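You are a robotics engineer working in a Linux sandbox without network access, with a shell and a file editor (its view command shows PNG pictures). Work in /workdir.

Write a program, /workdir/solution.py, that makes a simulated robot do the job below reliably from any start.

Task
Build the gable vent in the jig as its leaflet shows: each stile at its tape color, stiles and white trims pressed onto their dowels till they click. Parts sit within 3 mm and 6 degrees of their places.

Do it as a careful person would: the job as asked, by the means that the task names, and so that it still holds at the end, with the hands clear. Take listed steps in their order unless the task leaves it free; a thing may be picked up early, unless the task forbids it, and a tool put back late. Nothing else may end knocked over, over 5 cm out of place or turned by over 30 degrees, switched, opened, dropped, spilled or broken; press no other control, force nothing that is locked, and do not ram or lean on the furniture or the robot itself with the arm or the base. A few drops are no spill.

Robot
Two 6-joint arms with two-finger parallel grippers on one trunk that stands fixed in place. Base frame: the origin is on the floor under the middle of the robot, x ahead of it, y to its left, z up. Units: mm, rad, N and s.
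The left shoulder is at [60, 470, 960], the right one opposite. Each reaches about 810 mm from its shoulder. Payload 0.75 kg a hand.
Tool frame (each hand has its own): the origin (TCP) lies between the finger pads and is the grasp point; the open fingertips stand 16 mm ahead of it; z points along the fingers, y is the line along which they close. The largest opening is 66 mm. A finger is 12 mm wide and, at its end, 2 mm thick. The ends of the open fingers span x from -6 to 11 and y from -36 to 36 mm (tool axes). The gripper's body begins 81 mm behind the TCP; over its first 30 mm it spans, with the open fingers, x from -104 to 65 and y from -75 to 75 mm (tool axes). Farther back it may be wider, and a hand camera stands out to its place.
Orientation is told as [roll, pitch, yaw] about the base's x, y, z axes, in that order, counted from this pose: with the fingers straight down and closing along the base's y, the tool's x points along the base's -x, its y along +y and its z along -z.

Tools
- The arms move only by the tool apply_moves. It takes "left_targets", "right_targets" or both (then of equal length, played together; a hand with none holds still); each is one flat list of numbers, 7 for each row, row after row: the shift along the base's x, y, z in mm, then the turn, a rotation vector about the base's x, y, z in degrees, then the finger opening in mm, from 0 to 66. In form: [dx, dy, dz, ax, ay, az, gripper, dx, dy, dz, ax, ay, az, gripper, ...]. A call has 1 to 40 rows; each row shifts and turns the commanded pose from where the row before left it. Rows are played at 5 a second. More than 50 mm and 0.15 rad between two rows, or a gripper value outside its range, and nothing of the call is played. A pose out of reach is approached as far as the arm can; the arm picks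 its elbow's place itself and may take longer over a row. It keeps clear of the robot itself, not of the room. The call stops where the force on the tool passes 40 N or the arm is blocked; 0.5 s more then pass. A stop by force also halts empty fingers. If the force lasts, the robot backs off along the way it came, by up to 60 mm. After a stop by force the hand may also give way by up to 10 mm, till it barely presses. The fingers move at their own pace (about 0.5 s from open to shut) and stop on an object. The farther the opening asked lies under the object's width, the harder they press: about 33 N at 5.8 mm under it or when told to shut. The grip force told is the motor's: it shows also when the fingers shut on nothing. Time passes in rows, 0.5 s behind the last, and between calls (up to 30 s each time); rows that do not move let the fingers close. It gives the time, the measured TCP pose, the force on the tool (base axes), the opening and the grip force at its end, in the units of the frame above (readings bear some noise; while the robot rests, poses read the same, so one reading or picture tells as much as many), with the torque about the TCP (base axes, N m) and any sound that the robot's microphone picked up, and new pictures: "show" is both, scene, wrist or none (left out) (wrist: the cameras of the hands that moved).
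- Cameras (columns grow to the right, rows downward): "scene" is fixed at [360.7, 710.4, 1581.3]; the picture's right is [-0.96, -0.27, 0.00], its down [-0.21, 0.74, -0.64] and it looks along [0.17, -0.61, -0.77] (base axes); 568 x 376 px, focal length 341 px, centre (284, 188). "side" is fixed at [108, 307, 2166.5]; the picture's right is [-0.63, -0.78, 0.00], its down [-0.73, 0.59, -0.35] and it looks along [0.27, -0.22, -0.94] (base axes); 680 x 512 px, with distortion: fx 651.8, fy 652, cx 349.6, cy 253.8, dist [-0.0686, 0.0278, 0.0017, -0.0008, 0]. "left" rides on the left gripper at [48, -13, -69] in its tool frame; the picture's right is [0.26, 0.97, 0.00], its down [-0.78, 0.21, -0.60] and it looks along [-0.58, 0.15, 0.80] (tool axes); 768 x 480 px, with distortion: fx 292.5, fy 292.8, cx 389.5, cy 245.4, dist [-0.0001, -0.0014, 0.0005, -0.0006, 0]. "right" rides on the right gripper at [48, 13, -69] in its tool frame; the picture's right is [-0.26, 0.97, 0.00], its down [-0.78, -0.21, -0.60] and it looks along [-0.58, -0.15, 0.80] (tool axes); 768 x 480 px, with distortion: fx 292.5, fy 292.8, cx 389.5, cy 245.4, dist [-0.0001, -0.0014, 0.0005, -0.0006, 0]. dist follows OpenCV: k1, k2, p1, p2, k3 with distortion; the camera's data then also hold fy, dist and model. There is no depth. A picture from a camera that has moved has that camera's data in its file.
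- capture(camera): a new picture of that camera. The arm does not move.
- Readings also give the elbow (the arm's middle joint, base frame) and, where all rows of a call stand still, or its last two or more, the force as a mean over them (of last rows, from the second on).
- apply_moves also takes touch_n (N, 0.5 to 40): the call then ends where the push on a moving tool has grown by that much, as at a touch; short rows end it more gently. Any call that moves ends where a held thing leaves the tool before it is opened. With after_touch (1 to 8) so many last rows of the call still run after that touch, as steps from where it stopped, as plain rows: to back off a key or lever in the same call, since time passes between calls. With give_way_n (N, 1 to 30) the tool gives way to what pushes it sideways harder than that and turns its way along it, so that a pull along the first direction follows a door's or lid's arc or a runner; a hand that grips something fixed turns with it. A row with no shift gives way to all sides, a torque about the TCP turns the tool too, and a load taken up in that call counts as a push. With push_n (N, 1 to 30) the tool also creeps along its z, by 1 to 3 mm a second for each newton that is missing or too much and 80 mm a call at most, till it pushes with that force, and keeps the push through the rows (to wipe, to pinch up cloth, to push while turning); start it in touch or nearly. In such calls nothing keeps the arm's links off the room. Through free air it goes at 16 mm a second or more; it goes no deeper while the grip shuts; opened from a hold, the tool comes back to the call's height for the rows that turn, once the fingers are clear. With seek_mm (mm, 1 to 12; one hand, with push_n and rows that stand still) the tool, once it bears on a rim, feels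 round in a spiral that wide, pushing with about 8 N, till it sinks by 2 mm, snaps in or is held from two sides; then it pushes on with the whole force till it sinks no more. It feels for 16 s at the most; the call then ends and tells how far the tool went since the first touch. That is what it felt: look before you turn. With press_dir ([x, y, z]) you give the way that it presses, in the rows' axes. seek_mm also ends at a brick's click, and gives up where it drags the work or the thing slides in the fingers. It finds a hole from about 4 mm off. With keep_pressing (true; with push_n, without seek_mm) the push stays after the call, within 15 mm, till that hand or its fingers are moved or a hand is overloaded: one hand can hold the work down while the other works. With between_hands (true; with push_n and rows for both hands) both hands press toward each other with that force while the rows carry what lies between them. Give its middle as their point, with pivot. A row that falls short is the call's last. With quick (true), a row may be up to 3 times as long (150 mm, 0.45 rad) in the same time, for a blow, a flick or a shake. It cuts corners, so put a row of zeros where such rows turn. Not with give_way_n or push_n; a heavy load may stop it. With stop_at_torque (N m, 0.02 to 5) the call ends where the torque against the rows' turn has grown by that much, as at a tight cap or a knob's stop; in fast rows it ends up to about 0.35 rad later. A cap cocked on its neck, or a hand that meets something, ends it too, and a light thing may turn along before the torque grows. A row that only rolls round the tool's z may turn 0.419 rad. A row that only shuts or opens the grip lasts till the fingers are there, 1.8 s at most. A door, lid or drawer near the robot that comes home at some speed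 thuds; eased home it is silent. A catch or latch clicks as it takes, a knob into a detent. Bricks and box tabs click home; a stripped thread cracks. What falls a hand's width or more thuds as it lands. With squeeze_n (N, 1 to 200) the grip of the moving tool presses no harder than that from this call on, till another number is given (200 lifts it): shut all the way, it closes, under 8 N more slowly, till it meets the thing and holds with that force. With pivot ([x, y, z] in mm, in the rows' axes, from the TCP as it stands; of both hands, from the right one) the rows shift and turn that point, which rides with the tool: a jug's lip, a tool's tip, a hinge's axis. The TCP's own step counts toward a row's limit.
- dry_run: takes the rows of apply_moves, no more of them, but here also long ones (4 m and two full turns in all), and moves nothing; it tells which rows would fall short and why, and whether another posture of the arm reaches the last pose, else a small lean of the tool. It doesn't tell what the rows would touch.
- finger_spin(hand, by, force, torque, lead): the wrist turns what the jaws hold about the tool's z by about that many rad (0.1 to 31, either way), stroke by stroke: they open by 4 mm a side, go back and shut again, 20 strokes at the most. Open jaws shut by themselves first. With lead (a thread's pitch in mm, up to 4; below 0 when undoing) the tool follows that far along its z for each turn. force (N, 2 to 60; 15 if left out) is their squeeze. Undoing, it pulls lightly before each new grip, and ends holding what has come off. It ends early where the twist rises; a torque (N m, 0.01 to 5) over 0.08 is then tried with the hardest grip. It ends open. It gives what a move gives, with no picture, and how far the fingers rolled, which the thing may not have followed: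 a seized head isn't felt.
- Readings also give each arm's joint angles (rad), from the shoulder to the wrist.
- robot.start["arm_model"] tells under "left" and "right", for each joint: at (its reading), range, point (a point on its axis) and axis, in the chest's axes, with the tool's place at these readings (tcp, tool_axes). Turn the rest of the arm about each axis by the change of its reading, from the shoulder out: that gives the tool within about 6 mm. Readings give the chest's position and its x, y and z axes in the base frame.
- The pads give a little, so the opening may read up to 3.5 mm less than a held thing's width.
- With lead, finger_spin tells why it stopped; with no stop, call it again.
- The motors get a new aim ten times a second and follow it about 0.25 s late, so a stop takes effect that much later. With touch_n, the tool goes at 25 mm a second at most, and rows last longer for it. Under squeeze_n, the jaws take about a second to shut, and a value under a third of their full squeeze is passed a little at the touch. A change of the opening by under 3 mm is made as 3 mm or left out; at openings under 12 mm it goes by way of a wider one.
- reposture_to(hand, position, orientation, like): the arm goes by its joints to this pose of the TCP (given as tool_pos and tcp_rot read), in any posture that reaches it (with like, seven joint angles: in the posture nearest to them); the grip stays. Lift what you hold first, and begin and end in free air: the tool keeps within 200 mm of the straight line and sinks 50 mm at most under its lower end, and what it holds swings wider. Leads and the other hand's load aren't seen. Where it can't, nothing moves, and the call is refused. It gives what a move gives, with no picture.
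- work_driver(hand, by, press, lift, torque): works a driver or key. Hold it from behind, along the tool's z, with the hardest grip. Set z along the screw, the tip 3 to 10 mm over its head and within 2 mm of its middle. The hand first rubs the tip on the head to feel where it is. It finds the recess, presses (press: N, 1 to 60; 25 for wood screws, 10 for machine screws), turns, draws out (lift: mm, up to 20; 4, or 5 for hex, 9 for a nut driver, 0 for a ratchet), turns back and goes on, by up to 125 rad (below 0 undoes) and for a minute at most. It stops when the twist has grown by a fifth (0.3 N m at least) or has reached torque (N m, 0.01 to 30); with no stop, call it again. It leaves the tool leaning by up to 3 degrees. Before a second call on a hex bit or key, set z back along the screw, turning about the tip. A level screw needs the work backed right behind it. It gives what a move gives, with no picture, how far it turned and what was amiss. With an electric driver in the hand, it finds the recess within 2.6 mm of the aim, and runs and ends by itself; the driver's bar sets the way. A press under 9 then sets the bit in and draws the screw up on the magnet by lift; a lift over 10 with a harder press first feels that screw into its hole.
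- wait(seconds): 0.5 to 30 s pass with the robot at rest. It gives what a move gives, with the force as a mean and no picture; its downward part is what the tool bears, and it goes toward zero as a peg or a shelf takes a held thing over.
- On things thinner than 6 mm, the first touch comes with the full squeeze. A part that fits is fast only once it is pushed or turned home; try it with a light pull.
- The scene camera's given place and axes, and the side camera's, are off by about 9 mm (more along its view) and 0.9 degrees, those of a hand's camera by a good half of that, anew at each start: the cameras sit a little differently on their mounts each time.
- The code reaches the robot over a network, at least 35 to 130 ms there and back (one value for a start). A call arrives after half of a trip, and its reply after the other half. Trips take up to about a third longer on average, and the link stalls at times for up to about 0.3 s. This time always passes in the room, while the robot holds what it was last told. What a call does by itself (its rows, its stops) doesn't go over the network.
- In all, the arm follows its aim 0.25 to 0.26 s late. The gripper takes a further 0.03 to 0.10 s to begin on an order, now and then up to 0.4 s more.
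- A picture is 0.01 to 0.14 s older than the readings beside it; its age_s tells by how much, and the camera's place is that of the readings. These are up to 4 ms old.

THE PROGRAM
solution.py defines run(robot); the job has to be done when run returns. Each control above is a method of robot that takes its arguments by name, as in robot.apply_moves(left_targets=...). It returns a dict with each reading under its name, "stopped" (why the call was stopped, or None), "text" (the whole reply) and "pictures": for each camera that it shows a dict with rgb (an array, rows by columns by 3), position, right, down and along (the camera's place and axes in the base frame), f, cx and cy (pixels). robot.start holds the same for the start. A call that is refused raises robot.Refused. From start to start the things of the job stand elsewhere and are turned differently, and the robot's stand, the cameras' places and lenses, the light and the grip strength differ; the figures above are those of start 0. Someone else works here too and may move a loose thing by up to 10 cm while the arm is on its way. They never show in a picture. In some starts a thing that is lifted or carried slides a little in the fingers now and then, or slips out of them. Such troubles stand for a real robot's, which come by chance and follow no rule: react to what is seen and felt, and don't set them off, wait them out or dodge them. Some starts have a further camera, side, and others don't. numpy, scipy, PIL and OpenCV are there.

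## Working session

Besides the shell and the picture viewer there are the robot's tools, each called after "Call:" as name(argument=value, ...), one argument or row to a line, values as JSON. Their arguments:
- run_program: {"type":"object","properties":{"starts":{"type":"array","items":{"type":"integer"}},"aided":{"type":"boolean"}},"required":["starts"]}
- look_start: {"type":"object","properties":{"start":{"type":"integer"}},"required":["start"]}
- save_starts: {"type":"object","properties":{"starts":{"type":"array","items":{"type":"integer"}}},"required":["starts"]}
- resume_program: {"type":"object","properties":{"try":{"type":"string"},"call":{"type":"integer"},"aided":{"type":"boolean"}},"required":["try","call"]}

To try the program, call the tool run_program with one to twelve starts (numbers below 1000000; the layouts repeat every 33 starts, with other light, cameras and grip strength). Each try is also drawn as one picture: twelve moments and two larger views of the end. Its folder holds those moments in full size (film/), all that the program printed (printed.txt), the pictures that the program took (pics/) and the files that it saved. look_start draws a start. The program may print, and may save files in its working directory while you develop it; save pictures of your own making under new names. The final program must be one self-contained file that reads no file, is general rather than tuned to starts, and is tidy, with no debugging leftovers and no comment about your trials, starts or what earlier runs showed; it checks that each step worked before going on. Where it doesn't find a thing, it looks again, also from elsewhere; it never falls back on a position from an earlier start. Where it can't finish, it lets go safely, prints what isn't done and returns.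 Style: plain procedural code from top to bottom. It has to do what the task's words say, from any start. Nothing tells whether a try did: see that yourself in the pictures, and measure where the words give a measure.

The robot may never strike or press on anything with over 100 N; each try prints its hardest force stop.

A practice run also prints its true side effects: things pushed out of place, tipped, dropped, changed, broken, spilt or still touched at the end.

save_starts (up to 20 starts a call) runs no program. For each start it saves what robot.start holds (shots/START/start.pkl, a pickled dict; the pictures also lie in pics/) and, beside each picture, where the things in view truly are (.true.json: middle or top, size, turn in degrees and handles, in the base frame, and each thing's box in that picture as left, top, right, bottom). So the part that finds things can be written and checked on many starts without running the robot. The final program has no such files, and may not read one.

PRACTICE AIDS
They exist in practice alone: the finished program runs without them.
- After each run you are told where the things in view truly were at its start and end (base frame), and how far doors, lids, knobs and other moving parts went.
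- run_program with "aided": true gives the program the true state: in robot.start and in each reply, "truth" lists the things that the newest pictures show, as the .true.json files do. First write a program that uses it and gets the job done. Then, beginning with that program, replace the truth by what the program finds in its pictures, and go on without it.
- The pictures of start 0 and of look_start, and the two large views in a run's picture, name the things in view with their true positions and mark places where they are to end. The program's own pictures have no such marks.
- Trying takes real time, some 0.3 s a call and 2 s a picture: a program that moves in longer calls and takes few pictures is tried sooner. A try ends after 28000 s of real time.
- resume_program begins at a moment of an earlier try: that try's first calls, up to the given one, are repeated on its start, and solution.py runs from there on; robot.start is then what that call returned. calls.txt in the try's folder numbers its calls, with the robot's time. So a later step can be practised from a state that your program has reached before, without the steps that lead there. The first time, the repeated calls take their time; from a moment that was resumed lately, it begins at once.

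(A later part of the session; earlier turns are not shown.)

```bash
cd /workdir && sed -n 345,670p dev/p9_handle.py
```

```text
        part.way_out = None
        ways_in.reverse()
    raise Setback("the %s does not go in" % part.kind)


def pushing_pose(world, part, point, way):
    """The cost, arm and tool pose that best put shut fingertips on a point, to push along `way`."""
    tools, best = shift(point) @ fingertip_poses(world, way, 2500), (np.inf, None, None)
    x, z = tools[:, :3, 0], tools[:, :3, 2]
    for arm in world.arms:
        q, cost = reach_cost(arm, tools, shift(-30 * way) @ tools, shift(12 * way) @ tools)
        cost += 6 * (1 - z @ way) + 2 * np.abs(x @ way) + 0.25 * np.abs(q - arm.q).max(1)
        rows = np.flatnonzero(np.isfinite(cost))
        rows = rows[hand_room(world, arm, q[rows], np.zeros(len(rows)), [part]) > 1.5]
        if len(rows) and cost[rows].min() < best[0]:
            best = cost[rows].min(), arm, tools[rows[np.argmin(cost[rows])]]
    return best


def push(world, seat, wished, force):
    """Pushes on the part's top towards its seat, as near the wished place along it as a hand can."""
    part, place = seat.part, world.frame.T @ seat.T
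    y, way = {"blue stile": -3, "green stile": 3}.get(part.kind, 0), -place[:3, 2]
    options, roll = [], (inv(place) @ part.T)[2, 1]
    y += 11 * np.sign(roll) * (abs(roll) > 0.1 and "trim" in part.kind)
    for x in wished + np.array([0, -28, 28, -56, 56] if part.shape.hi[0] > 100 else [0, -12, 12]):
        if abs(x) < part.shape.hi[0] - 15:
            cost, arm, tool = pushing_pose(world, part, carry(part.T, (x, y, part.shape.hi[2])), way)
            options.append(Bag(cost=cost + abs(x - wished) / 25, arm=arm, tool=tool, x=x))
    best = min(options, key=lambda option: option.cost)
    if best.arm is None:
        raise Setback("the %s cannot be reached for pressing" % part.kind)
    arm, tool = best.arm, best.tool
    print("      push at", best.x, "cost", round(best.cost, 1), "lean", round(np.degrees(np.arccos(tool[:3, 2] @ way))))  #dev
    arm.grip, seat.pushes = 0, seat.pushes + 1
    make_room(world, arm, [tool, shift(offsets_from(place, part)[:, 2].max() * way) @ tool])
    travel(world, arm, shift(-26 * way) @ tool)
    hover(world, arm, shift(-5 * way) @ tool)
    for level, rows in ((4, 6), (force, 12), (1, 8)):
        stopped = send(world, arm, [arm.aim] * rows, push_n=level, give_way_n=2, press_dir=way.tolist())
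        print("      press", arm.side, level, arm.force, err6(tool_at(arm) @ shift(0, 0, 16), tool @ shift(0, 0, 16)), (carry_tools(tool_at(arm), 16) - carry_tools(tool, 16)).round(1))  #dev
        if stopped:
            break
    glide(world, arm, shift(-30 * way) @ tool, pace=6, learn=0)


def see_seated(world, seat, arms):
    """Measures a part that was let go in its seat. Gives the offsets of its ends."""
    part, place = seat.part, world.frame.T @ seat.T
    last, part.T, views = part.T, place, []
    for arm in arms:
        arm.grip = WIDE_OPEN
        views.append(go_and_look(world, arm, part, views, built(world, part), (120, 260)))
    starts = [place, last] + [place @ shift(0, 0, h) for h in np.arange(6, seat.depth + 1, 7)]
    if fit_from(world, part, starts, views, dict(sigma=(2, 2, 4, 3, 3, 1.5)), built(world, part), 0.75) < 0.42:
        seat.part, part.T, part.placed, part.astray = None, last, False, True
        raise Setback("the %s is not seen in its seat" % part.kind)
    print("      seated at", offsets_from(place, part).round(1).ravel(), err6(part.T, place)[3:])  #dev
    return offsets_from(place, part)


def drive_home(world, seat):
    """Pushes a part that is in its seat till it is all the way down and, if it is one that clicks, has clicked."""
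    part = seat.part
    reach = {"end board": 55, "slat": 45, "short trim": 30}.get(part.kind, 65)
    level = gap(part.T, world.frame.T @ seat.T)[1] < 4
    if seat.clicks and level and world.snaps == seat.snaps and not seat.pushes:
        push(world, seat, 0, 26)
    for attempt, force in enumerate((30, 30, 30, 30, 0) if seat.clicks else (6, 10, 14, 18, 0)):
        offsets = see_seated(world, seat, world.arms)
        heights = offsets[:, 2]
        if np.abs(offsets[:, :2]).max() > (3.0 if seat.clicks else 6.0) or heights.max() > seat.depth - (0.5 if seat.clicks else 1.5):
            break
        if heights.max() < 1.6 and (not seat.clicks or world.snaps > seat.snaps):
            part.T, part.placed = world.frame.T @ seat.T, True
            return
        if force:
            end = np.sign(heights[1] - heights[0]) if np.ptp(heights) > 1.5 else (0, 1, -1)[seat.pushes % 3]
            push(world, seat, end * reach, force)
    seat.part, seat.pushes, part.placed = None, 0, False
    raise Setback("the %s is not home" % part.kind)


def clicks_missing(world, seats):
    return sum(seat.clicks for seat in seats) - world.snaps + world.pops


def press_again(world, seats):
    """Presses the trims, and through them the stiles, till whatever has popped loose has clicked again."""
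    for side in (0, 1, -1):
        for seat in seats:
            if "trim" in seat.kind and clicks_missing(world, seats) > 0:
                push(world, seat, 0.45 * side * seat.part.shape.hi[0], 30)


# ---------------------------------------------------------------- after a setback

def back_off(world, arm):
    """Takes a hand that is close to something away from it."""
    here = tool_at(arm)
    ways = [shift(0, 0, up) @ here @ shift(0, 0, -back) for up, back in ((0, 50), (25, 35), (50, 0))]
    if arm.held is not None:
        ways = ways if arm.held.way_out is None else [shift(arm.held.way_out) @ here]
        arm.held.way_out = None
    if clearance(world, arm, arm.q) < 12:
        paths = joints_for(arm, np.array([between(here, T, (0.15, 0.3, 0.6, 1)) for T in ways]))
        room = np.minimum(clearance(world, arm, paths), 15).sum(1) + 100 * np.minimum(leeway(paths).min(1), 0)
        glide(world, arm, ways[np.argmax(room)], pace=5, learn=0)
    arm.unsure = True


def look_round(world, spot):
    """Pictures of a spot on the table from several sides."""
    arm = world.arms[int(spot[1] < world.frame.T[1, 3])]
    side, target = 1 if arm.side == "left" else -1, np.r_[spot[:2], TABLE_Z + 20]
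    park(world, other_arm(world, arm))
    arm.grip = WIDE_OPEN
    return [look_from(world, arm, target, target + (x, side * y, 330)) for x, y in ((-20, 10), (-150, -50), (-60, 150), (-40, -130))]


def search_again(world, part, views, area):
    """Moves a part, or its whole rack, to where the views show it. Gives whether they do."""
    if part.rack is not None:
        rest = [p for p in world.parts if p.rack is part.rack]
        if search_rack(world, part.rack, rest + [part], views, area):
            return True
        if len(rest) > 1:
            search_rack(world, part.rack, rest, views, area)
    dump_search(world, part, views, area)  #dev
    best = 0.0
    for merit, T in search_part(world, part.kind, views, area, resting_poses(part.kind)) + search_tumbled(world, part.kind, views):
        near = best_views(views, T[:3, 3])
        fresh = outline_match(near, part.shape, T[None])[0] / len(near) if near else 0.0
        if fresh > 0.15 and merit + fresh > best:
            best, part.T, part.rack, part.way_out = merit + fresh, T, None, None
    return best > 0


def find_again(world, part):
    """Looks for a part that has gone astray: near where it was, then all over the table."""
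    spot = middle_of(part)
    x, y = world.frame.T[:2, 3]
    caution = make_zone((230, 1000, -800, 800, 700, 805), (x - 110, x + 110, y - 160, y + 160, 700, 850))
    world.parts = [p for p in world.parts if p is not part]
    world.fixtures.append(caution)
    try:
        views = look_round(world, spot)
        found = search_again(world, part, views, np.repeat(spot[:2], 2) + (-170, 170, -170, 170))
        for shuffle in (0.0, 1.0):
            if not found:
                views += sum((survey(world, arm, shuffle) for arm in world.arms if arm.held is None), [])
                found = search_again(world, part, views, TABLE_AREA)
        part.astray = not found
        print("   again", part.kind, found, middle_of(part), heading(part.T))  #dev
    finally:
        world.parts.append(part)
        world.fixtures = [b for b in world.fixtures if b is not caution]


def recover(world, seat):
    """Brings the hands clear, makes the grasp that failed dearer and looks for what has gone astray."""
    grasps = grasps_of(world, seat.kind)
    for arm, index in world.trying:
        grasps.penalty[world.arms.index(arm), grasp_distances(grasps, grasps.T[index]) < 25] += 1.0
    world.trying = []
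    for arm in world.arms:
        arm.claims = []
    for arm in sorted(world.arms, key=lambda a: a.held is not None):
        back_off(world, arm)
    for arm in world.arms:
        if arm.held is not None and arm.unseen > 2:
            lay_down(world, arm)
    for part in list(world.parts):
        if part.astray and part is not seat.part and holder(world, part) is None:
            find_again(world, part)
    if all(p.placed for p in world.parts if p.kind == seat.kind):
        find_all(world, survey(world, world.arms[0], 1.0) + survey(world, world.arms[1], 1.0))


# ---------------------------------------------------------------- the job

MOST_SETBACKS = 14


def lies_on_frame(world, part):
    spots = placed_balls(inv(world.frame.T) @ part.T, part_balls(part.shape))
    return (np.abs(spots[:, :2]) - spots[:, 3:] < world.frame.shape.hi[:2]).all(1).any()


def plan_taking(world, parts, seat):
    """The plan for a part that lies about: to take it up, or first to shove it. One that lies on the frame comes first."""
    parts = [part for part in parts if lies_on_frame(world, part)] or parts
    for by_table in (False, True):
        ways = plan_ways(world, parts[0], seat, by_table)
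        plan = plan_pick(world, parts, ways)
        if plan.cost < 11:
            break
    shoving = [plan_shove(world, part, ways) for part in parts if plan.cost > 45 and part.rack is None]
    return min([plan] + shoving, key=lambda p: p.cost)


def plan_holding(world, arm, seat):
    """The plan for the part in the hand: to put it in as it is held, or first to change the grasp."""
    at = world.arms.index(arm), grasp_in_hand(world, arm)
    seating = seating_costs(world, arm, arm.held, seat, Bag(T=inv(arm.hold)[None], width=np.array([arm.width])), 0.03)
    for by_table in (False, True):
        ways = plan_ways(world, arm.held, seat, by_table)
        direct = seating.cost[0] + 2 * ways.holding[at] + 5 * arm.misses ** 2 + 20 * (not firmly_held(arm))
        if min(direct, ways.regrasp[at]) < 11:
            break
    plan = Bag(cost=min(direct, ways.regrasp[at]), arm=arm, grasp=at[1], entry=seating.entry[0], choice=ways.choice[at], places=ways.places)
    plan.step = "put in" if direct <= ways.regrasp[at] else ways.move[at]
    return plan


def next_move(world, seat):
    """Does the next thing that brings a part towards the seat."""
    if seat.part is not None:
        return drive_home(world, seat)
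    parts = [p for p in world.parts if p.kind == seat.kind and not p.placed and not p.astray]
    arm = next((a for a in world.arms if a.held is not None), None)
    if arm is None and not parts:
        raise Setback("no %s is found" % seat.kind)
    plan = plan_taking(world, parts, seat) if arm is None else plan_holding(world, arm, seat)
    if not np.isfinite(plan.cost):
        if arm is not None:
            lay_down(world, arm)
        else:
            parts[world.dice.integers(len(parts))].astray = True
        raise Setback("no way found to bring the %s to its seat" % seat.kind)
    if plan.step == "shove":
        return shove(world, plan)
    print("  plan", seat.kind, plan.arm.side, gtxt(grasps_of(world, seat.kind), plan.grasp), round(plan.cost, 1), plan.step, world.robot.n)  #dev
    world.trying = [(other_arm(world, arm), plan.choice) if plan.step == "pass" else (plan.arm, plan.grasp)]
    if plan.step == "pick up":
        pick_up(world, plan)
    elif plan.step == "put in":
        put_in(world, arm, seat, *plan.entry)
    elif plan.step == "pass":
        pass_over(world, arm, plan.choice)
    else:
        set_down(world, arm, plan.places[plan.choice])


def fill(world, seat):
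    """Gets a part into the seat, whatever goes wrong on the way. Gives whether that worked."""
    grasps_of(world, seat.kind).penalty[:] = 0
    troubled, setbacks = False, 0
    for _ in range(60):
        if seat.part is not None and seat.part.placed:
            return True
        try:
            if troubled:
                recover(world, seat)
                troubled = False
            next_move(world, seat)
        except world.troubles as trouble:
            print("%s: %s" % (seat.kind, trouble))
            if isinstance(trouble, ValueError): import traceback; print(traceback.format_exc(limit=-4))  #dev
            print("SETBACK", world.robot.n, world.n, truth_now(world, seat.kind))  #dev
            troubled, setbacks = True, setbacks + 1
            if setbacks > MOST_SETBACKS:
                break
    return False


def get_to_know(world):
    """Finds the frame, measures both arms against it and finds all the parts."""
    left, right = world.arms
    stand = make_zone((-400, 180, -620, 620, 500, 875), *[(-10, 130, y - 70, y + 70, 800, 1010) for y in (-470, 470)])
    world.fixtures = [stand, make_zone((230, 1000, -800, 800, 700, 830), (640, 1000, -450, 450, 700, 1020))]
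    park(world, right)
    if not (find_frame(world, left) or find_frame(world, right)):
        raise Setback("the frame was not found")
    x, y = world.frame.T[:2, 3]
    behind = make_zone((x + 170, 1000, y - 400, y + 400, 700, 880), (x + 215, 1000, y - 400, y + 400, 700, 1020))
    over_table = make_zone((230, 1000, -800, 800, 700, 810))
    world.fixtures = [stand, world.frame, behind, over_table]
    views = []
    for count, arm in enumerate(world.arms):
        park(world, other_arm(world, arm))
        views += learn_arm(world, arm, world.arms[:count + 1]) + survey(world, arm)
    for _ in range(3):
        refresh(views)
        if find_all(world, views):
            break
        views += survey(world, left, 1.0) + survey(world, right, 1.0)
    leaflet_seen = any(b.kind == "leaflet" for b in world.fixtures)
    world.fixtures = [b for b in world.fixtures if b is not over_table and not (leaflet_seen and b is behind)]


def finish(world):
    """Lays down what a hand still holds and draws both arms back."""
    for arm in sorted(world.arms, key=lambda a: a.held is None):
        for action in (back_off, lay_down, lay_down, park):
            try:
                if action is not lay_down or arm.held is not None:
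                    action(world, arm)
            except world.troubles as trouble:
                print("%s arm: %s" % (arm.side, trouble))


def make_world(robot):
    return Bag(robot=robot, arms=[make_arm(side, robot.start) for side in ("left", "right")],
               frame=make_body("frame"), fixtures=[], parts=[], grasps={}, trying=[], snaps=0, pops=0,
               dice=np.random.default_rng(0), troubles=(Setback, robot.Refused, ValueError))


def run(robot):
    world = make_world(robot)
    seats = [seat for step in leaflet_steps() for seat in step]
    try:
        get_to_know(world)
        if all(fill(world, seat) for seat in seats):
            press_again(world, seats)
    except world.troubles as trouble:
        print(trouble)
    finish(world)
    missing = [seat.kind for seat in seats if seat.part is None or not seat.part.placed]
    if missing:
        print("Not done: " + ", ".join(missing))
    elif clicks_missing(world, seats) > 0:
        print("Not done: a part that popped loose has not clicked again")
    else:
        print("The vent is built.")
```

```bash
cd /workdir && sed -n 135,270p dev/p6_look.py; cat dev/xlib.py dev/x6.py
```

```text
        return False
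    note_sight(world, view, result)
    return True


FINE = (1.8, 1.2, 0.8, 0.5)
COARSE = (6, 4, 2.5, 1.5, 0.8, 0.5)


def view_tie(view):
    return tie(view, (1.4, 0.3), about=(0, 0, 85))


def built(world, but=None):
    return [world.frame] + [p for p in world.parts if p.placed and p is not but]


def fit_from(world, part, starts, views, prior, anchors=(), enough=0.75):
    """Fits a part from several first guesses and keeps the best. Gives the share of its edges found.

    With anchors, the views are corrected by what they show of those; without, the first view is taken as it is."""
    told, best = [v.T for v in views], None
    dump_fit(world, part, starts, views, prior, anchors)  #dev
    others = solids(world, [part, *anchors])
    for start, widths in [(starts[0], FINE)] + [(start, COARSE) for start in starts]:
        part.T = start
        for view, T in zip(views, told):
            view.T = T
        ties = [tie(part, **prior)] + [view_tie(v) for v in views[not anchors:]]
        result = fit(views, [part, *anchors], ties, widths, others)
        share, count = support(result, part)
        buried = any(overlap(part, anchor) > 10 for anchor in anchors)
        merit = share * min(1, count / 60) - result.strain / 400 - 0.03 * (start is not starts[0]) - 0.5 * buried
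        if best is None or merit > best[0]:
            best = merit, part.T, [v.T for v in views]
            kept = result, share, count, result.strain  #dev
        if merit > enough:
            break
    part.T = best[1]
    for view, T in zip(views, best[2]):
        view.T = T
    for view in views:  #dev
        world.note("fit", view, kept[0], part.kind, view.arm.side, *support(kept[0], part, view), *kept[1:])  #dev
    return best[0]


def fresh_edges(view, known, material, blur=1.3):
    """The edge field of a view where it shows the material, less the edges that known things account for."""
    field = edge_field(view.feature, 0.03)
    drawn = np.zeros_like(field)
    for body in known:
        e = visible_edges(view, body, known, 2.0)
        if len(e.at):
            draw_edges(e)
            for (x, y), (nx, ny) in zip(e.pixel, e.normal):
                cv2.circle(drawn, (int(round(x)), int(round(y))), 3, (nx * nx - ny * ny, 2 * nx * ny), -1)
    near = cv2.dilate(view.stuff[material], np.ones((5, 5))) * view.free / 255
    fresh = field * (near * (1 - ramp((unit(field) * drawn).sum(2), 0.85, 0.96)))[..., None]
    return cv2.GaussianBlur(fresh, (0, 0), blur).astype(np.float32)


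def edge_match(view, points, directions):
    """How much of a fresh edge the view shows at each point, running in that direction."""
    pixels, depth = project(view, view.T, points)
    t = unit(project(view, view.T, points + directions)[0] - pixels)
    found = sample(view.fresh, pixels)
    return (found[..., 0] * (t[..., 1] ** 2 - t[..., 0] ** 2) - 2 * found[..., 1] * t[..., 0] * t[..., 1]) * (depth > 40)


def outline_match(views, shape, poses):
    """How well the fresh edges of the views agree with the outline of a part at each of these poses."""
    outline = plain_shape(*(shape.hi - shape.lo), shape.material)
    at, along, n1, n2 = (a[::len(a) // 60] for a in (outline.at, outline.along, outline.n1, outline.n2))
    turn = np.swapaxes(poses[:, :3, :3], 1, 2)
    points, score = at @ turn + poses[:, None, :3, 3], 0.0
    for view in views:
        facing = [((n @ turn) * (view.T[:3, 3] - points)).sum(2) > 0 for n in (n1, n2)]
        score += (edge_match(view, points, along @ turn) * (1.0 * (facing[0] | facing[1]) - 0.4 * (facing[0] & facing[1]))).mean(1)
    return score * (points[..., 2].min(1) > TABLE_Z - 5)


def likely_slips(world, arm, views):
    """The poses, of all that the held part could have slid or turned to between the pads, that best match the views."""
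    part, tool = arm.held, tool_at(arm) @ shift(0, 0, 8)
    hold, grip = shift(0, 0, -8) @ arm.hold, carry(inv(arm.hold), (0, 0, 10))
    usual = np.array([14, 14, 0.4, 0.5 * (arm.width < 7)])
    slips = usual * world.dice.standard_t(3, (5000, 4))
    farthest = np.inf if part.way_out is None else 15.0
    for view in views:
        view.sharp = fresh_edges(view, solids(world), part.shape.material)
    for blur, keep in ((6.0, 150), (3.0, 40), (1.0, 3)):
        poses, turned = np.tile(np.eye(4), (2, len(slips), 1, 1))
        poses[:, :3, :3], poses[:, ::2, 3][:, :2] = turns(1, slips[:, 2]), slips[:, :2]
        turned[:, :3, :3] = turns(2, slips[:, 3])
        poses = tool @ poses @ hold @ shift(grip) @ turned @ shift(-grip)
        pads = placed_balls(np.linalg.inv(poses) @ tool, np.array([(0, 0, z, 0) for z in (7, 0, -8)], float))[..., :3]
        held = ((pads > part.shape.lo - 4) & (pads < part.shape.hi + 4 + DOWEL_H * (arm.width < 7))).all(2).any(1)
        held &= (np.abs(slips[:, 2]) < 1.5) & (np.hypot(slips[:, 0], slips[:, 1]) < farthest)
        for view in views:
            view.fresh = cv2.GaussianBlur(view.sharp, (0, 0), blur)
        order = np.argsort(-outline_match(views, part.shape, poses) * held)
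        apart = np.abs((slips[order[:400], None] - slips[order[:400]]) * (1, 1, 60, 60)).max(2) > (8 if keep < 9 else 2)
        best = order[[k for k in range(len(apart)) if apart[k, :k].all()][:keep]]
        slips = np.repeat(slips[best], 20, 0) + blur / 30 * usual * (1, 1, 0.6, 0.6) * world.dice.normal(size=(20 * len(best), 4))
    return list(poses[best])


def likely_slide(world, part, views):
    """The part's pose, shifted along its length to where the views show the largest share of its edges."""
    others = solids(world, [part])

    def share(T):
        found = np.concatenate([edges_found(view, make_body(part.kind, T), others)[0] for view in views])
        return found.sum() / (len(found) + 20)

    return max((part.T @ shift(x, 0, 0) for x in np.arange(-0.9 * part.shape.hi[0], 0.9 * part.shape.hi[0], 4)), key=share)


def see_held(world, arm, views, anchors=()):
    """Measures how the part sits in the hand."""
    part, tool, grasp = arm.held, tool_at(arm), inv(arm.hold)
    skew = 1.5 if arm.opening > 7 else 4.0
    prior = dict(sigma=(4, 2, 4, skew, 5, skew), about=grasp[:3, 3], axes=grasp[:3, :3])
    starts = [tool @ arm.hold] + likely_slips(world, arm, views)
    far, turn = gap(*starts[:2])
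    print("      slip guess", err6(starts[1], starts[0]))  #dev
    merit = fit_from(world, part, starts, views, prior, anchors, 0.72 if far + turn < 8 else 0.93)
    if merit < 0.6 and part.way_out is None:
        merit = fit_from(world, part, [part.T, likely_slide(world, part, views)], views, prior, anchors, 0.93)
    if merit < 0.42:
        part.T, arm.unseen = tool @ arm.hold, arm.unseen + 1
        raise Setback("the %s is not seen in the hand" % part.kind)
    print("      hold change", err6(part.T, tool @ arm.hold))  #dev
    arm.hold, arm.unseen = inv(tool) @ part.T, 0

# ================= development helpers
import pickle, time, builtins
_LOG=open('log.txt','w',buffering=1)
def print(*a): builtins.print(*a,file=_LOG)
np.set_printoptions(precision=2, suppress=True, linewidth=200)
NAMES={'screen frame':'frame','blue taped stile':'blue stile','green taped stile':'green stile','cedar slat':'slat','slat rack':'rack','gable vent leaflet':'leaflet'}
def truth_list(t): return t['things'] if isinstance(t,dict) else t
def dev_world(robot):
    world=make_world(robot); world.log=[]; world.n=0; world.steps=leaflet_steps()
    world.truth=truth_list(robot.start['truth']) if robot.start.get('truth') else None
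    world.note=make_note(world)
    return world
def dump(world,name):
    w=Bag(**{k:v for k,v in vars(world).items() if k not in('robot','note','troubles')}); w.grasps={}
    pickle.dump(w,open(name,'wb'))
def overlay(view, res=None, bodies=(), sc=1.0, crop=None):
    im=view.rgb[:,:,::-1].copy()
    im=np.where(view.free[...,None]>0.99,im,im//2+np.array([40,0,0],np.uint8))
    im=cv2.resize(im,None,fx=sc,fy=sc,interpolation=cv2.INTER_CUBIC)
    es=[e for e in res.edges if e.view is view] if res is not None else [visible_edges(view,b,bodies) for b in bodies]
    for e in es:
        if not len(e.at): continue
        px=project(view,view.T,carry(e.body.T,e.at))[0]
        hit=getattr(e,'hit',np.ones(len(px)))
        for p,hh in zip(px,hit):
            q=(p+0.5)*sc-0.5
            cv2.circle(im,(int(q[0]*16),int(q[1]*16)),int(16*0.8),(255,255,0) if hh>0.12 else (255,0,255),-1,cv2.LINE_AA,4)
    if crop: im=im[int(crop[1]*sc):int(crop[3]*sc),int(crop[0]*sc):int(crop[2]*sc)]
    return im

import re
RESUME=None
class Counting:
    def __init__(s,r): s.r=r; s.n=0; s.start=r.start; s.Refused=r.Refused
    def __getattr__(s,k):
        def f(**kw):
            s.n+=1; r=getattr(s.r,k)(**kw)
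            x=[l for l in r.get('text','').split('\n') if l and not re.match(r'(time|left_|right_|chest|left joints|right joints|truth|stops so far)',l)] if k not in('capture','dry_run') else []
            if x: print('  >>',s.n,' | '.join(x)[:260])
            return r
        return f
def mark(world,name):
    world.calls=world.robot.n; dump(world,name+'.pkl'); print('MARK',name,world.calls)
def make_note(world):
    def note(name,view,result,*more):
        world.n+=1
        print('  ',world.n,name,*[m if isinstance(m,str) else np.round(m,2) for m in more])
        cv2.imwrite(f'v{world.n:03d}_{name}.jpg',overlay(view,result))
    return note
def run(robot):
    robot=Counting(robot)
    if RESUME:
        world=pickle.load(open('/workdir/runs/'+RESUME+'.pkl','rb')); world.robot=robot; world.troubles=(Setback,robot.Refused,ValueError); robot.n=world.calls; world.note=make_note(world)
    else: world=dev_world(robot)
    try: main(world)
    except Exception:
        import traceback; print(traceback.format_exc(limit=-4)); builtins.print('EXCEPTION')
    dump(world,'world.pkl')
def part_of(world,kind,k=0): return [p for p in world.parts if p.kind==kind][k]
def err6(A,B): D=inv(B)@A; return np.r_[D[:3,3],np.degrees(rotvec(D))].round(1)
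def truth_now(world,kind):
    r=world.robot.capture(camera='scene')
    return [(np.round(t['centre']).tolist(),round(t['yaw']),np.round(t['foot_top_z']).tolist()) for t in truth_list(r.get('truth') or []) if NAMES.get(t['name'],t['name'])==kind]
def save_view(v,name): pickle.dump(dict(rgb=v.rgb,T=v.T,free=v.free>0.5,side=v.arm.side,q=v.q,lens=v.arm.lens,opening=v.opening),open(name+'.pkl','wb'))
def xviews(world,arm,c,dist,tilts,n,name,sight=False):
    Q=view_points(world,arm,np.array(c,float),dist,tilts,3000); E=(tool_at(arm,Q)@arm.mount)[:,:3,3]; chosen=[0]
    for k in range(n-1): chosen.append(np.argmax(np.linalg.norm(E[:,None]-E[chosen],axis=2).min(1)))
    for k,i in enumerate(chosen):
        try: travel(world,arm,tool_at(arm,Q[i]))
        except Setback as e: print('skip',e); continue
        save_view(take_view(world,arm),f'{name}{k:02d}')
def dump_fit(world,part,starts,views,prior,anchors):
    B=[part,*anchors]+[b for b in standing(world,[part,*anchors]) if b.solid]
    pickle.dump(dict(bodies=[(b.kind,b.T) for b in B],anchors=len(anchors),starts=starts,prior=prior,views=[dict(rgb=cv2.imencode('.png',v.rgb)[1],T=v.T,free=np.packbits(v.free>0.5),side=v.arm.side,q=v.q,lens=v.arm.lens,opening=v.opening) for v in views]),open(f'f{world.n+1:03d}.pkl','wb'))
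def gtxt(G,g):
    T=G.T[g]; tip=carry(T,(0,0,8)); return f"w{G.width[g]:.0f}x{tip[0]:.0f}a{np.degrees(np.arctan2(T[0,2],-T[2,2])):.0f}"
def seats(): return [(s.kind,s.T) for st in leaflet_steps() for s in st]
def pack(v): return dict(rgb=cv2.imencode('.png',v.rgb)[1],T=v.T,free=np.packbits(v.free>0.5),side=v.arm.side,q=v.q,lens=v.arm.lens,opening=v.opening)
def dump_search(world,part,views,area):
    pickle.dump(dict(bodies=[(b.kind,b.T) for b in [part]+[b for b in standing(world) if b.solid]],area=area,truth=truth_now(world,part.kind),views=[pack(v) for v in views]),open(f's{world.n+1:03d}.pkl','wb'))
def main(world):
    if not RESUME:
        get_to_know(world); mark(world,'known')
    for k,seat in enumerate([s for st in world.steps for s in st]):
        if not fill(world,seat): builtins.print('GAVE UP',k,seat.kind); break
        mark(world,f'seat{k}')
    else:
        S=[s for st in world.steps for s in st]; press_again(world,S); builtins.print('DONE',clicks_missing(world,S))
    finish(world)
```

View /workdir/runs/033_start225/film.png

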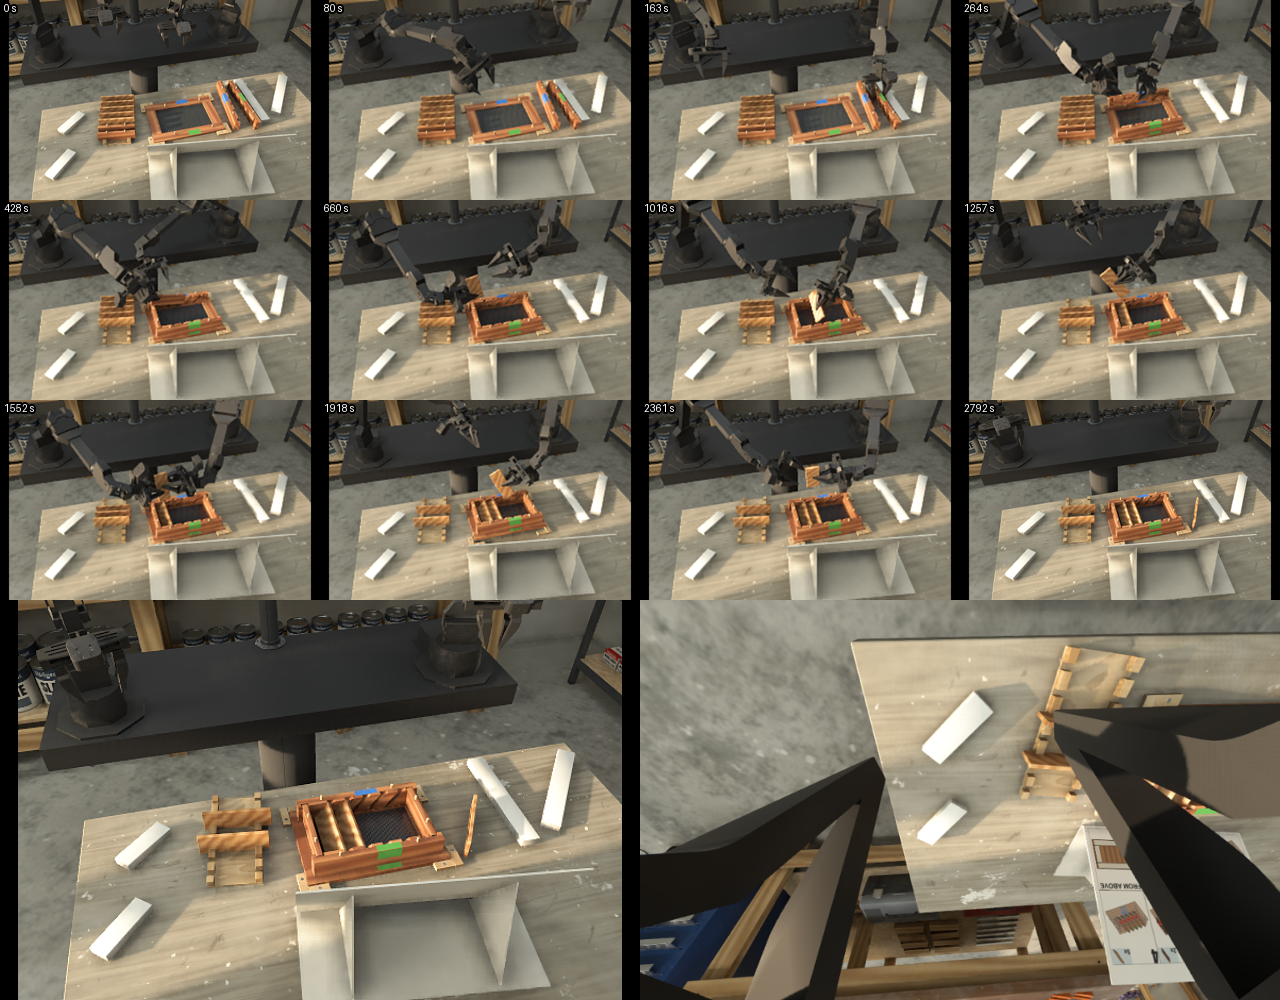

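View /workdir/runs/033_start229/film.png

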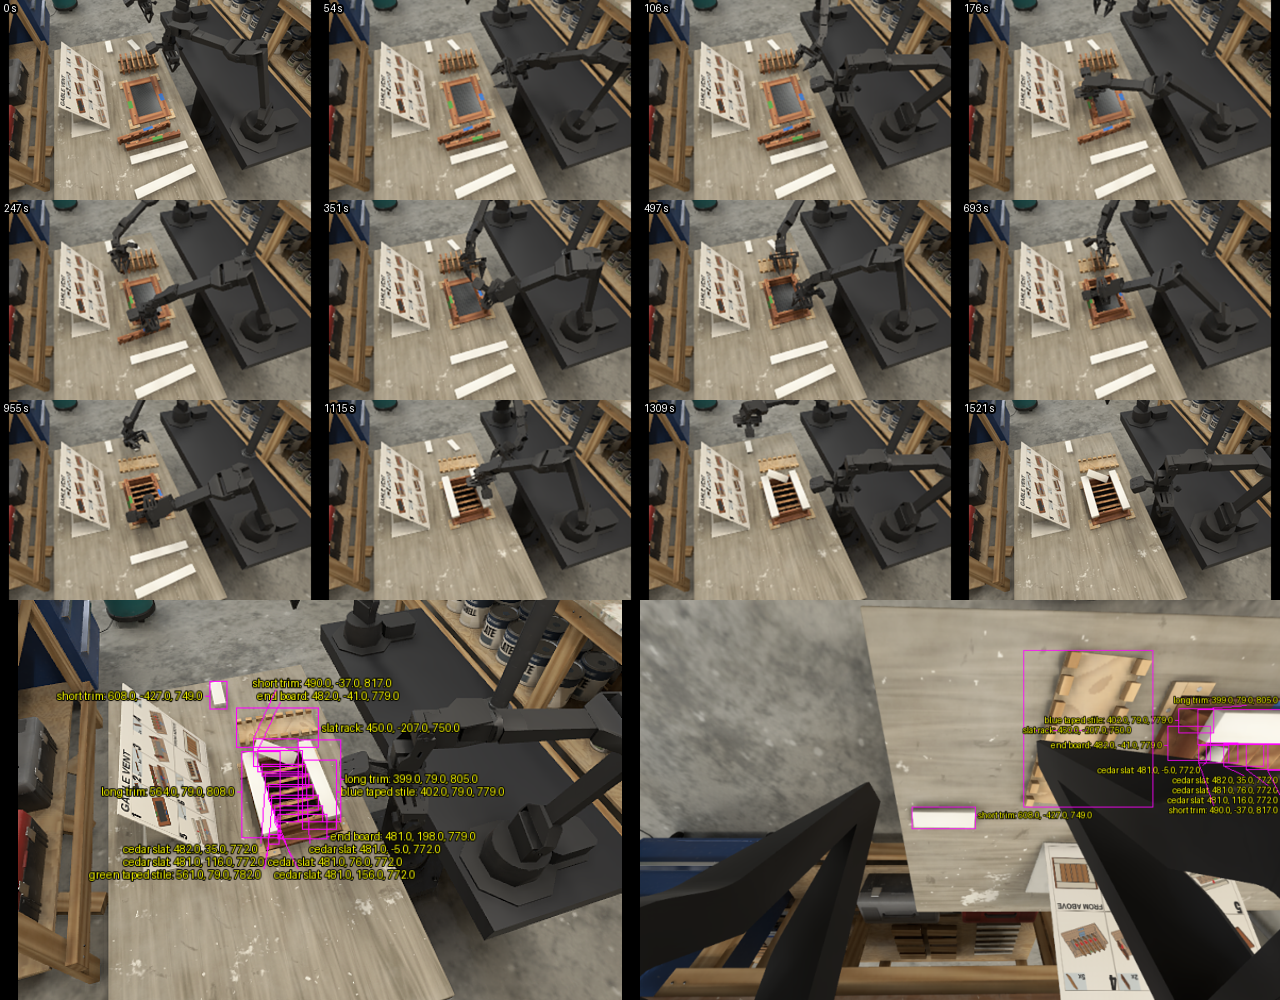

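```bash
cd /workdir && ls runs/033_start225/pics | head -6; ls runs/033_start225/pics | wc -l; awk '$2>560 && $2<720 && $4=="capture"' runs/033_start225/calls.txt | tr '\n' ';'; cat runs/033_start225/pics/$(ls runs/033_start225/pics | grep json | sed -n 50p); cat dev/mont.py; cat dev/env.py; nproc; free -m
```

```text
000_left.json
000_left.png
000_right.json
000_right.png
000_scene.json
000_scene.png
786
284 571.8 s capture;285 571.9 s capture;295 588.6 s capture;299 597.0 s capture;302 600.9 s capture;303 601.5 s capture;306 610.0 s capture;309 612.2 s capture;312 619.5 s capture;313 619.6 s capture;323 631.5 s capture;327 645.8 s capture;331 660.5 s capture;332 660.6 s capture;341 676.5 s capture;342 677.2 s capture;346 682.1 s capture;347 682.2 s capture;354 693.0 s capture;355 693.0 s capture;360 699.7 s capture;361 699.8 s capture;367 713.0 s capture;371 719.3 s capture;{"position": [446.2, 96.8, 1023.6], "right": [0.3023, -0.9453, 0.123], "down": [-0.8915, -0.2346, 0.3874], "along": [-0.3374, -0.2268, -0.9137], "f": 292.5, "cx": 389.5, "cy": 245.4, "fy": 292.8, "dist": [-0.0001, -0.0014, 0.0005, -0.0006, 0], "model": "radial", "age_s": 0.077}import cv2,numpy as np,sys
# usage: mont.py out cols scale files...
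out,cols,sc=sys.argv[1],int(sys.argv[2]),float(sys.argv[3])
ims=[]
for f in sys.argv[4:]:
    im=cv2.imread(f); im=cv2.resize(im,(int(768*sc),int(480*sc)),interpolation=cv2.INTER_AREA if sc<1 else cv2.INTER_CUBIC)
    cv2.putText(im,f.split('/')[-1][:-4],(4,14),0,0.5,(0,255,255),1); ims.append(im)
while len(ims)%cols: ims.append(np.zeros_like(ims[0]))
cv2.imwrite(out,np.vstack([np.hstack(ims[i:i+cols]) for i in range(0,len(ims),cols)]))
import glob,pickle,time,json,sys
for _f in sorted(glob.glob('/workdir/dev/p[0-9]_*.py'))+['/workdir/dev/dbg.py']:
    exec(compile(open(_f).read(),_f,'exec'))
np.set_printoptions(precision=2,suppress=True,linewidth=160)
def ld(f): return pickle.load(open(f,'rb'))
2
               total        used        free      shared  buff/cache   available
Mem:            3984         322        3708          13         154        3661
Swap:              0           0           0
```

```bash
cd /workdir && ls runs/033_start225/pics | grep png | sed -n 95,125p | tr '\n' ' '; awk '$4=="capture"{n++; if($1>=284 && $1<=371) printf "%d:%d ",$1,n}' runs/033_start225/calls.txt
```

```text
1230_left.png 1232_left.png 1235_left.png 1239_left.png 1248_left.png 1250_right.png 1253_right.png 1254_left.png 1264_right.png 1268_left.png 1272_left.png 1273_right.png 1285_left.png 1287_right.png 1291_left.png 1292_right.png 1298_left.png 1301_right.png 1305_left.png 1306_right.png 130_left.png 1312_left.png 1315_right.png 1318_right.png 1319_left.png 131_right.png 1327_right.png 1329_left.png 1332_left.png 1333_right.png 1346_left.png 284:78 285:79 295:80 299:81 302:82 303:83 306:84 309:85 312:86 313:87 323:88 327:89 331:90 332:91 341:92 342:93 346:94 347:95 354:96 355:97 360:98 361:99 367:100 371:101 
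```

```bash
cd /workdir && P=runs/033_start225/pics; python3 dev/mont.py tmp/m.jpg 3 0.62 $P/295_*.png $P/299_*.png $P/302_*.png $P/303_*.png $P/306_*.png $P/309_*.png $P/312_*.png $P/313_*.png $P/323_*.png $P/327_*.png $P/331_*.png $P/332_*.png
```

```text
[ WARN:0@0.007] global loadsave.cpp:275 findDecoder imread_('runs/033_start225/pics/295_*.png'): can't open/read file: check file path/integrity
Traceback (most recent call last):
  File "/workdir/dev/mont.py", line 6, in <module>
    im=cv2.imread(f); im=cv2.resize(im,(int(768*sc),int(480*sc)),interpolation=cv2.INTER_AREA if sc<1 else cv2.INTER_CUBIC)
                         ~~~~~~~~~~^^^^^^^^^^^^^^^^^^^^^^^^^^^^^^^^^^^^^^^^^^^^^^^^^^^^^^^^^^^^^^^^^^^^^^^^^^^^^^^^^^^^^^^^
cv2.error: OpenCV(4.12.0) /io/opencv/modules/imgproc/src/resize.cpp:4208: error: (-215:Assertion failed) !ssize.empty() in function 'resize'
```

View /workdir/tmp/m.jpg

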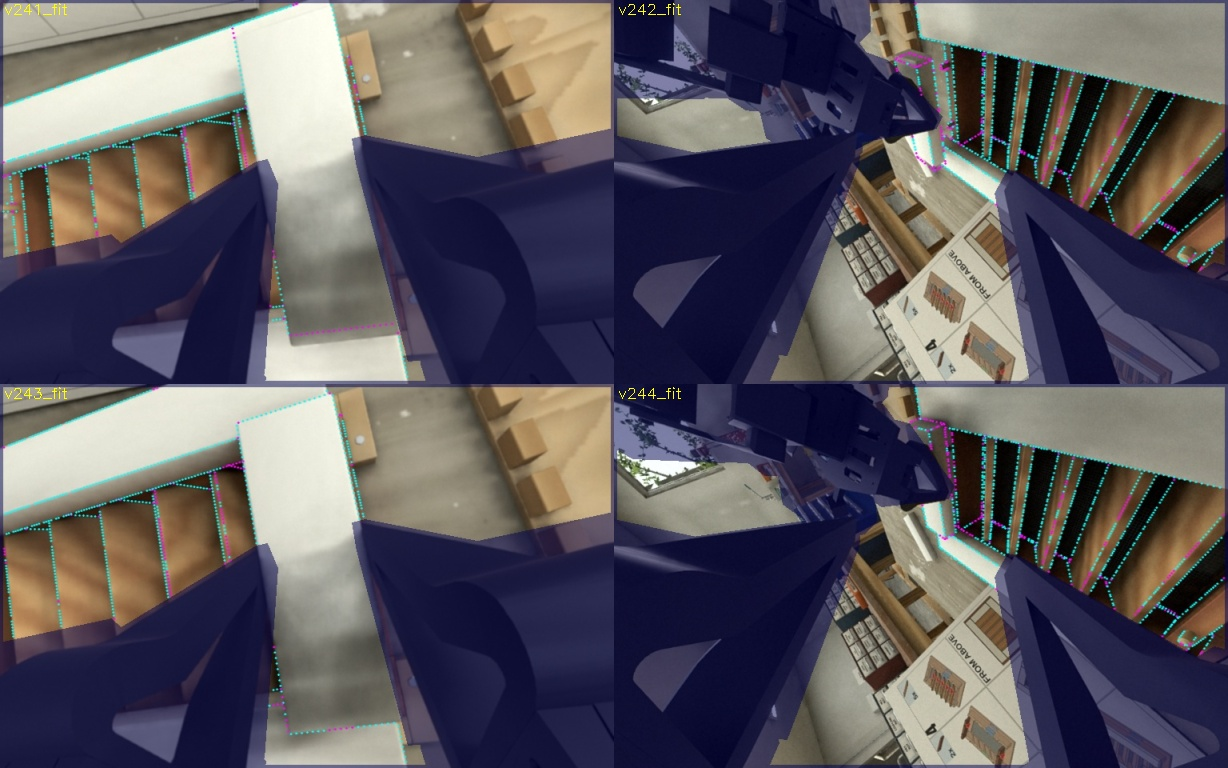

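```bash
cd /workdir && cat > dev/pm.sh <<'E'
#!/bin/bash
# montage of the program's pictures: pm.sh NNN_startS first(nth capture) count [cols] [scale]
P=/workdir/runs/$1/pics; F=$(ls $P | grep png | grep -v '^000' | sort -n | tail -n +$2 | head -$3 | sed "s#^#$P/#")
python3 /workdir/dev/mont.py /workdir/tmp/m.jpg ${4:-3} ${5:-0.6} $F
E
chmod +x dev/pm.sh; ls runs/033_start225/pics | grep png | sort -n | head -12 | tr '\n' ' '; dev/pm.sh 033_start225 80 12
```

```text
000_left.png 000_right.png 000_scene.png 000_side.png 006_left.png 009_left.png 013_left.png 015_left.png 019_left.png 023_left.png 027_left.png 029_left.png 
```

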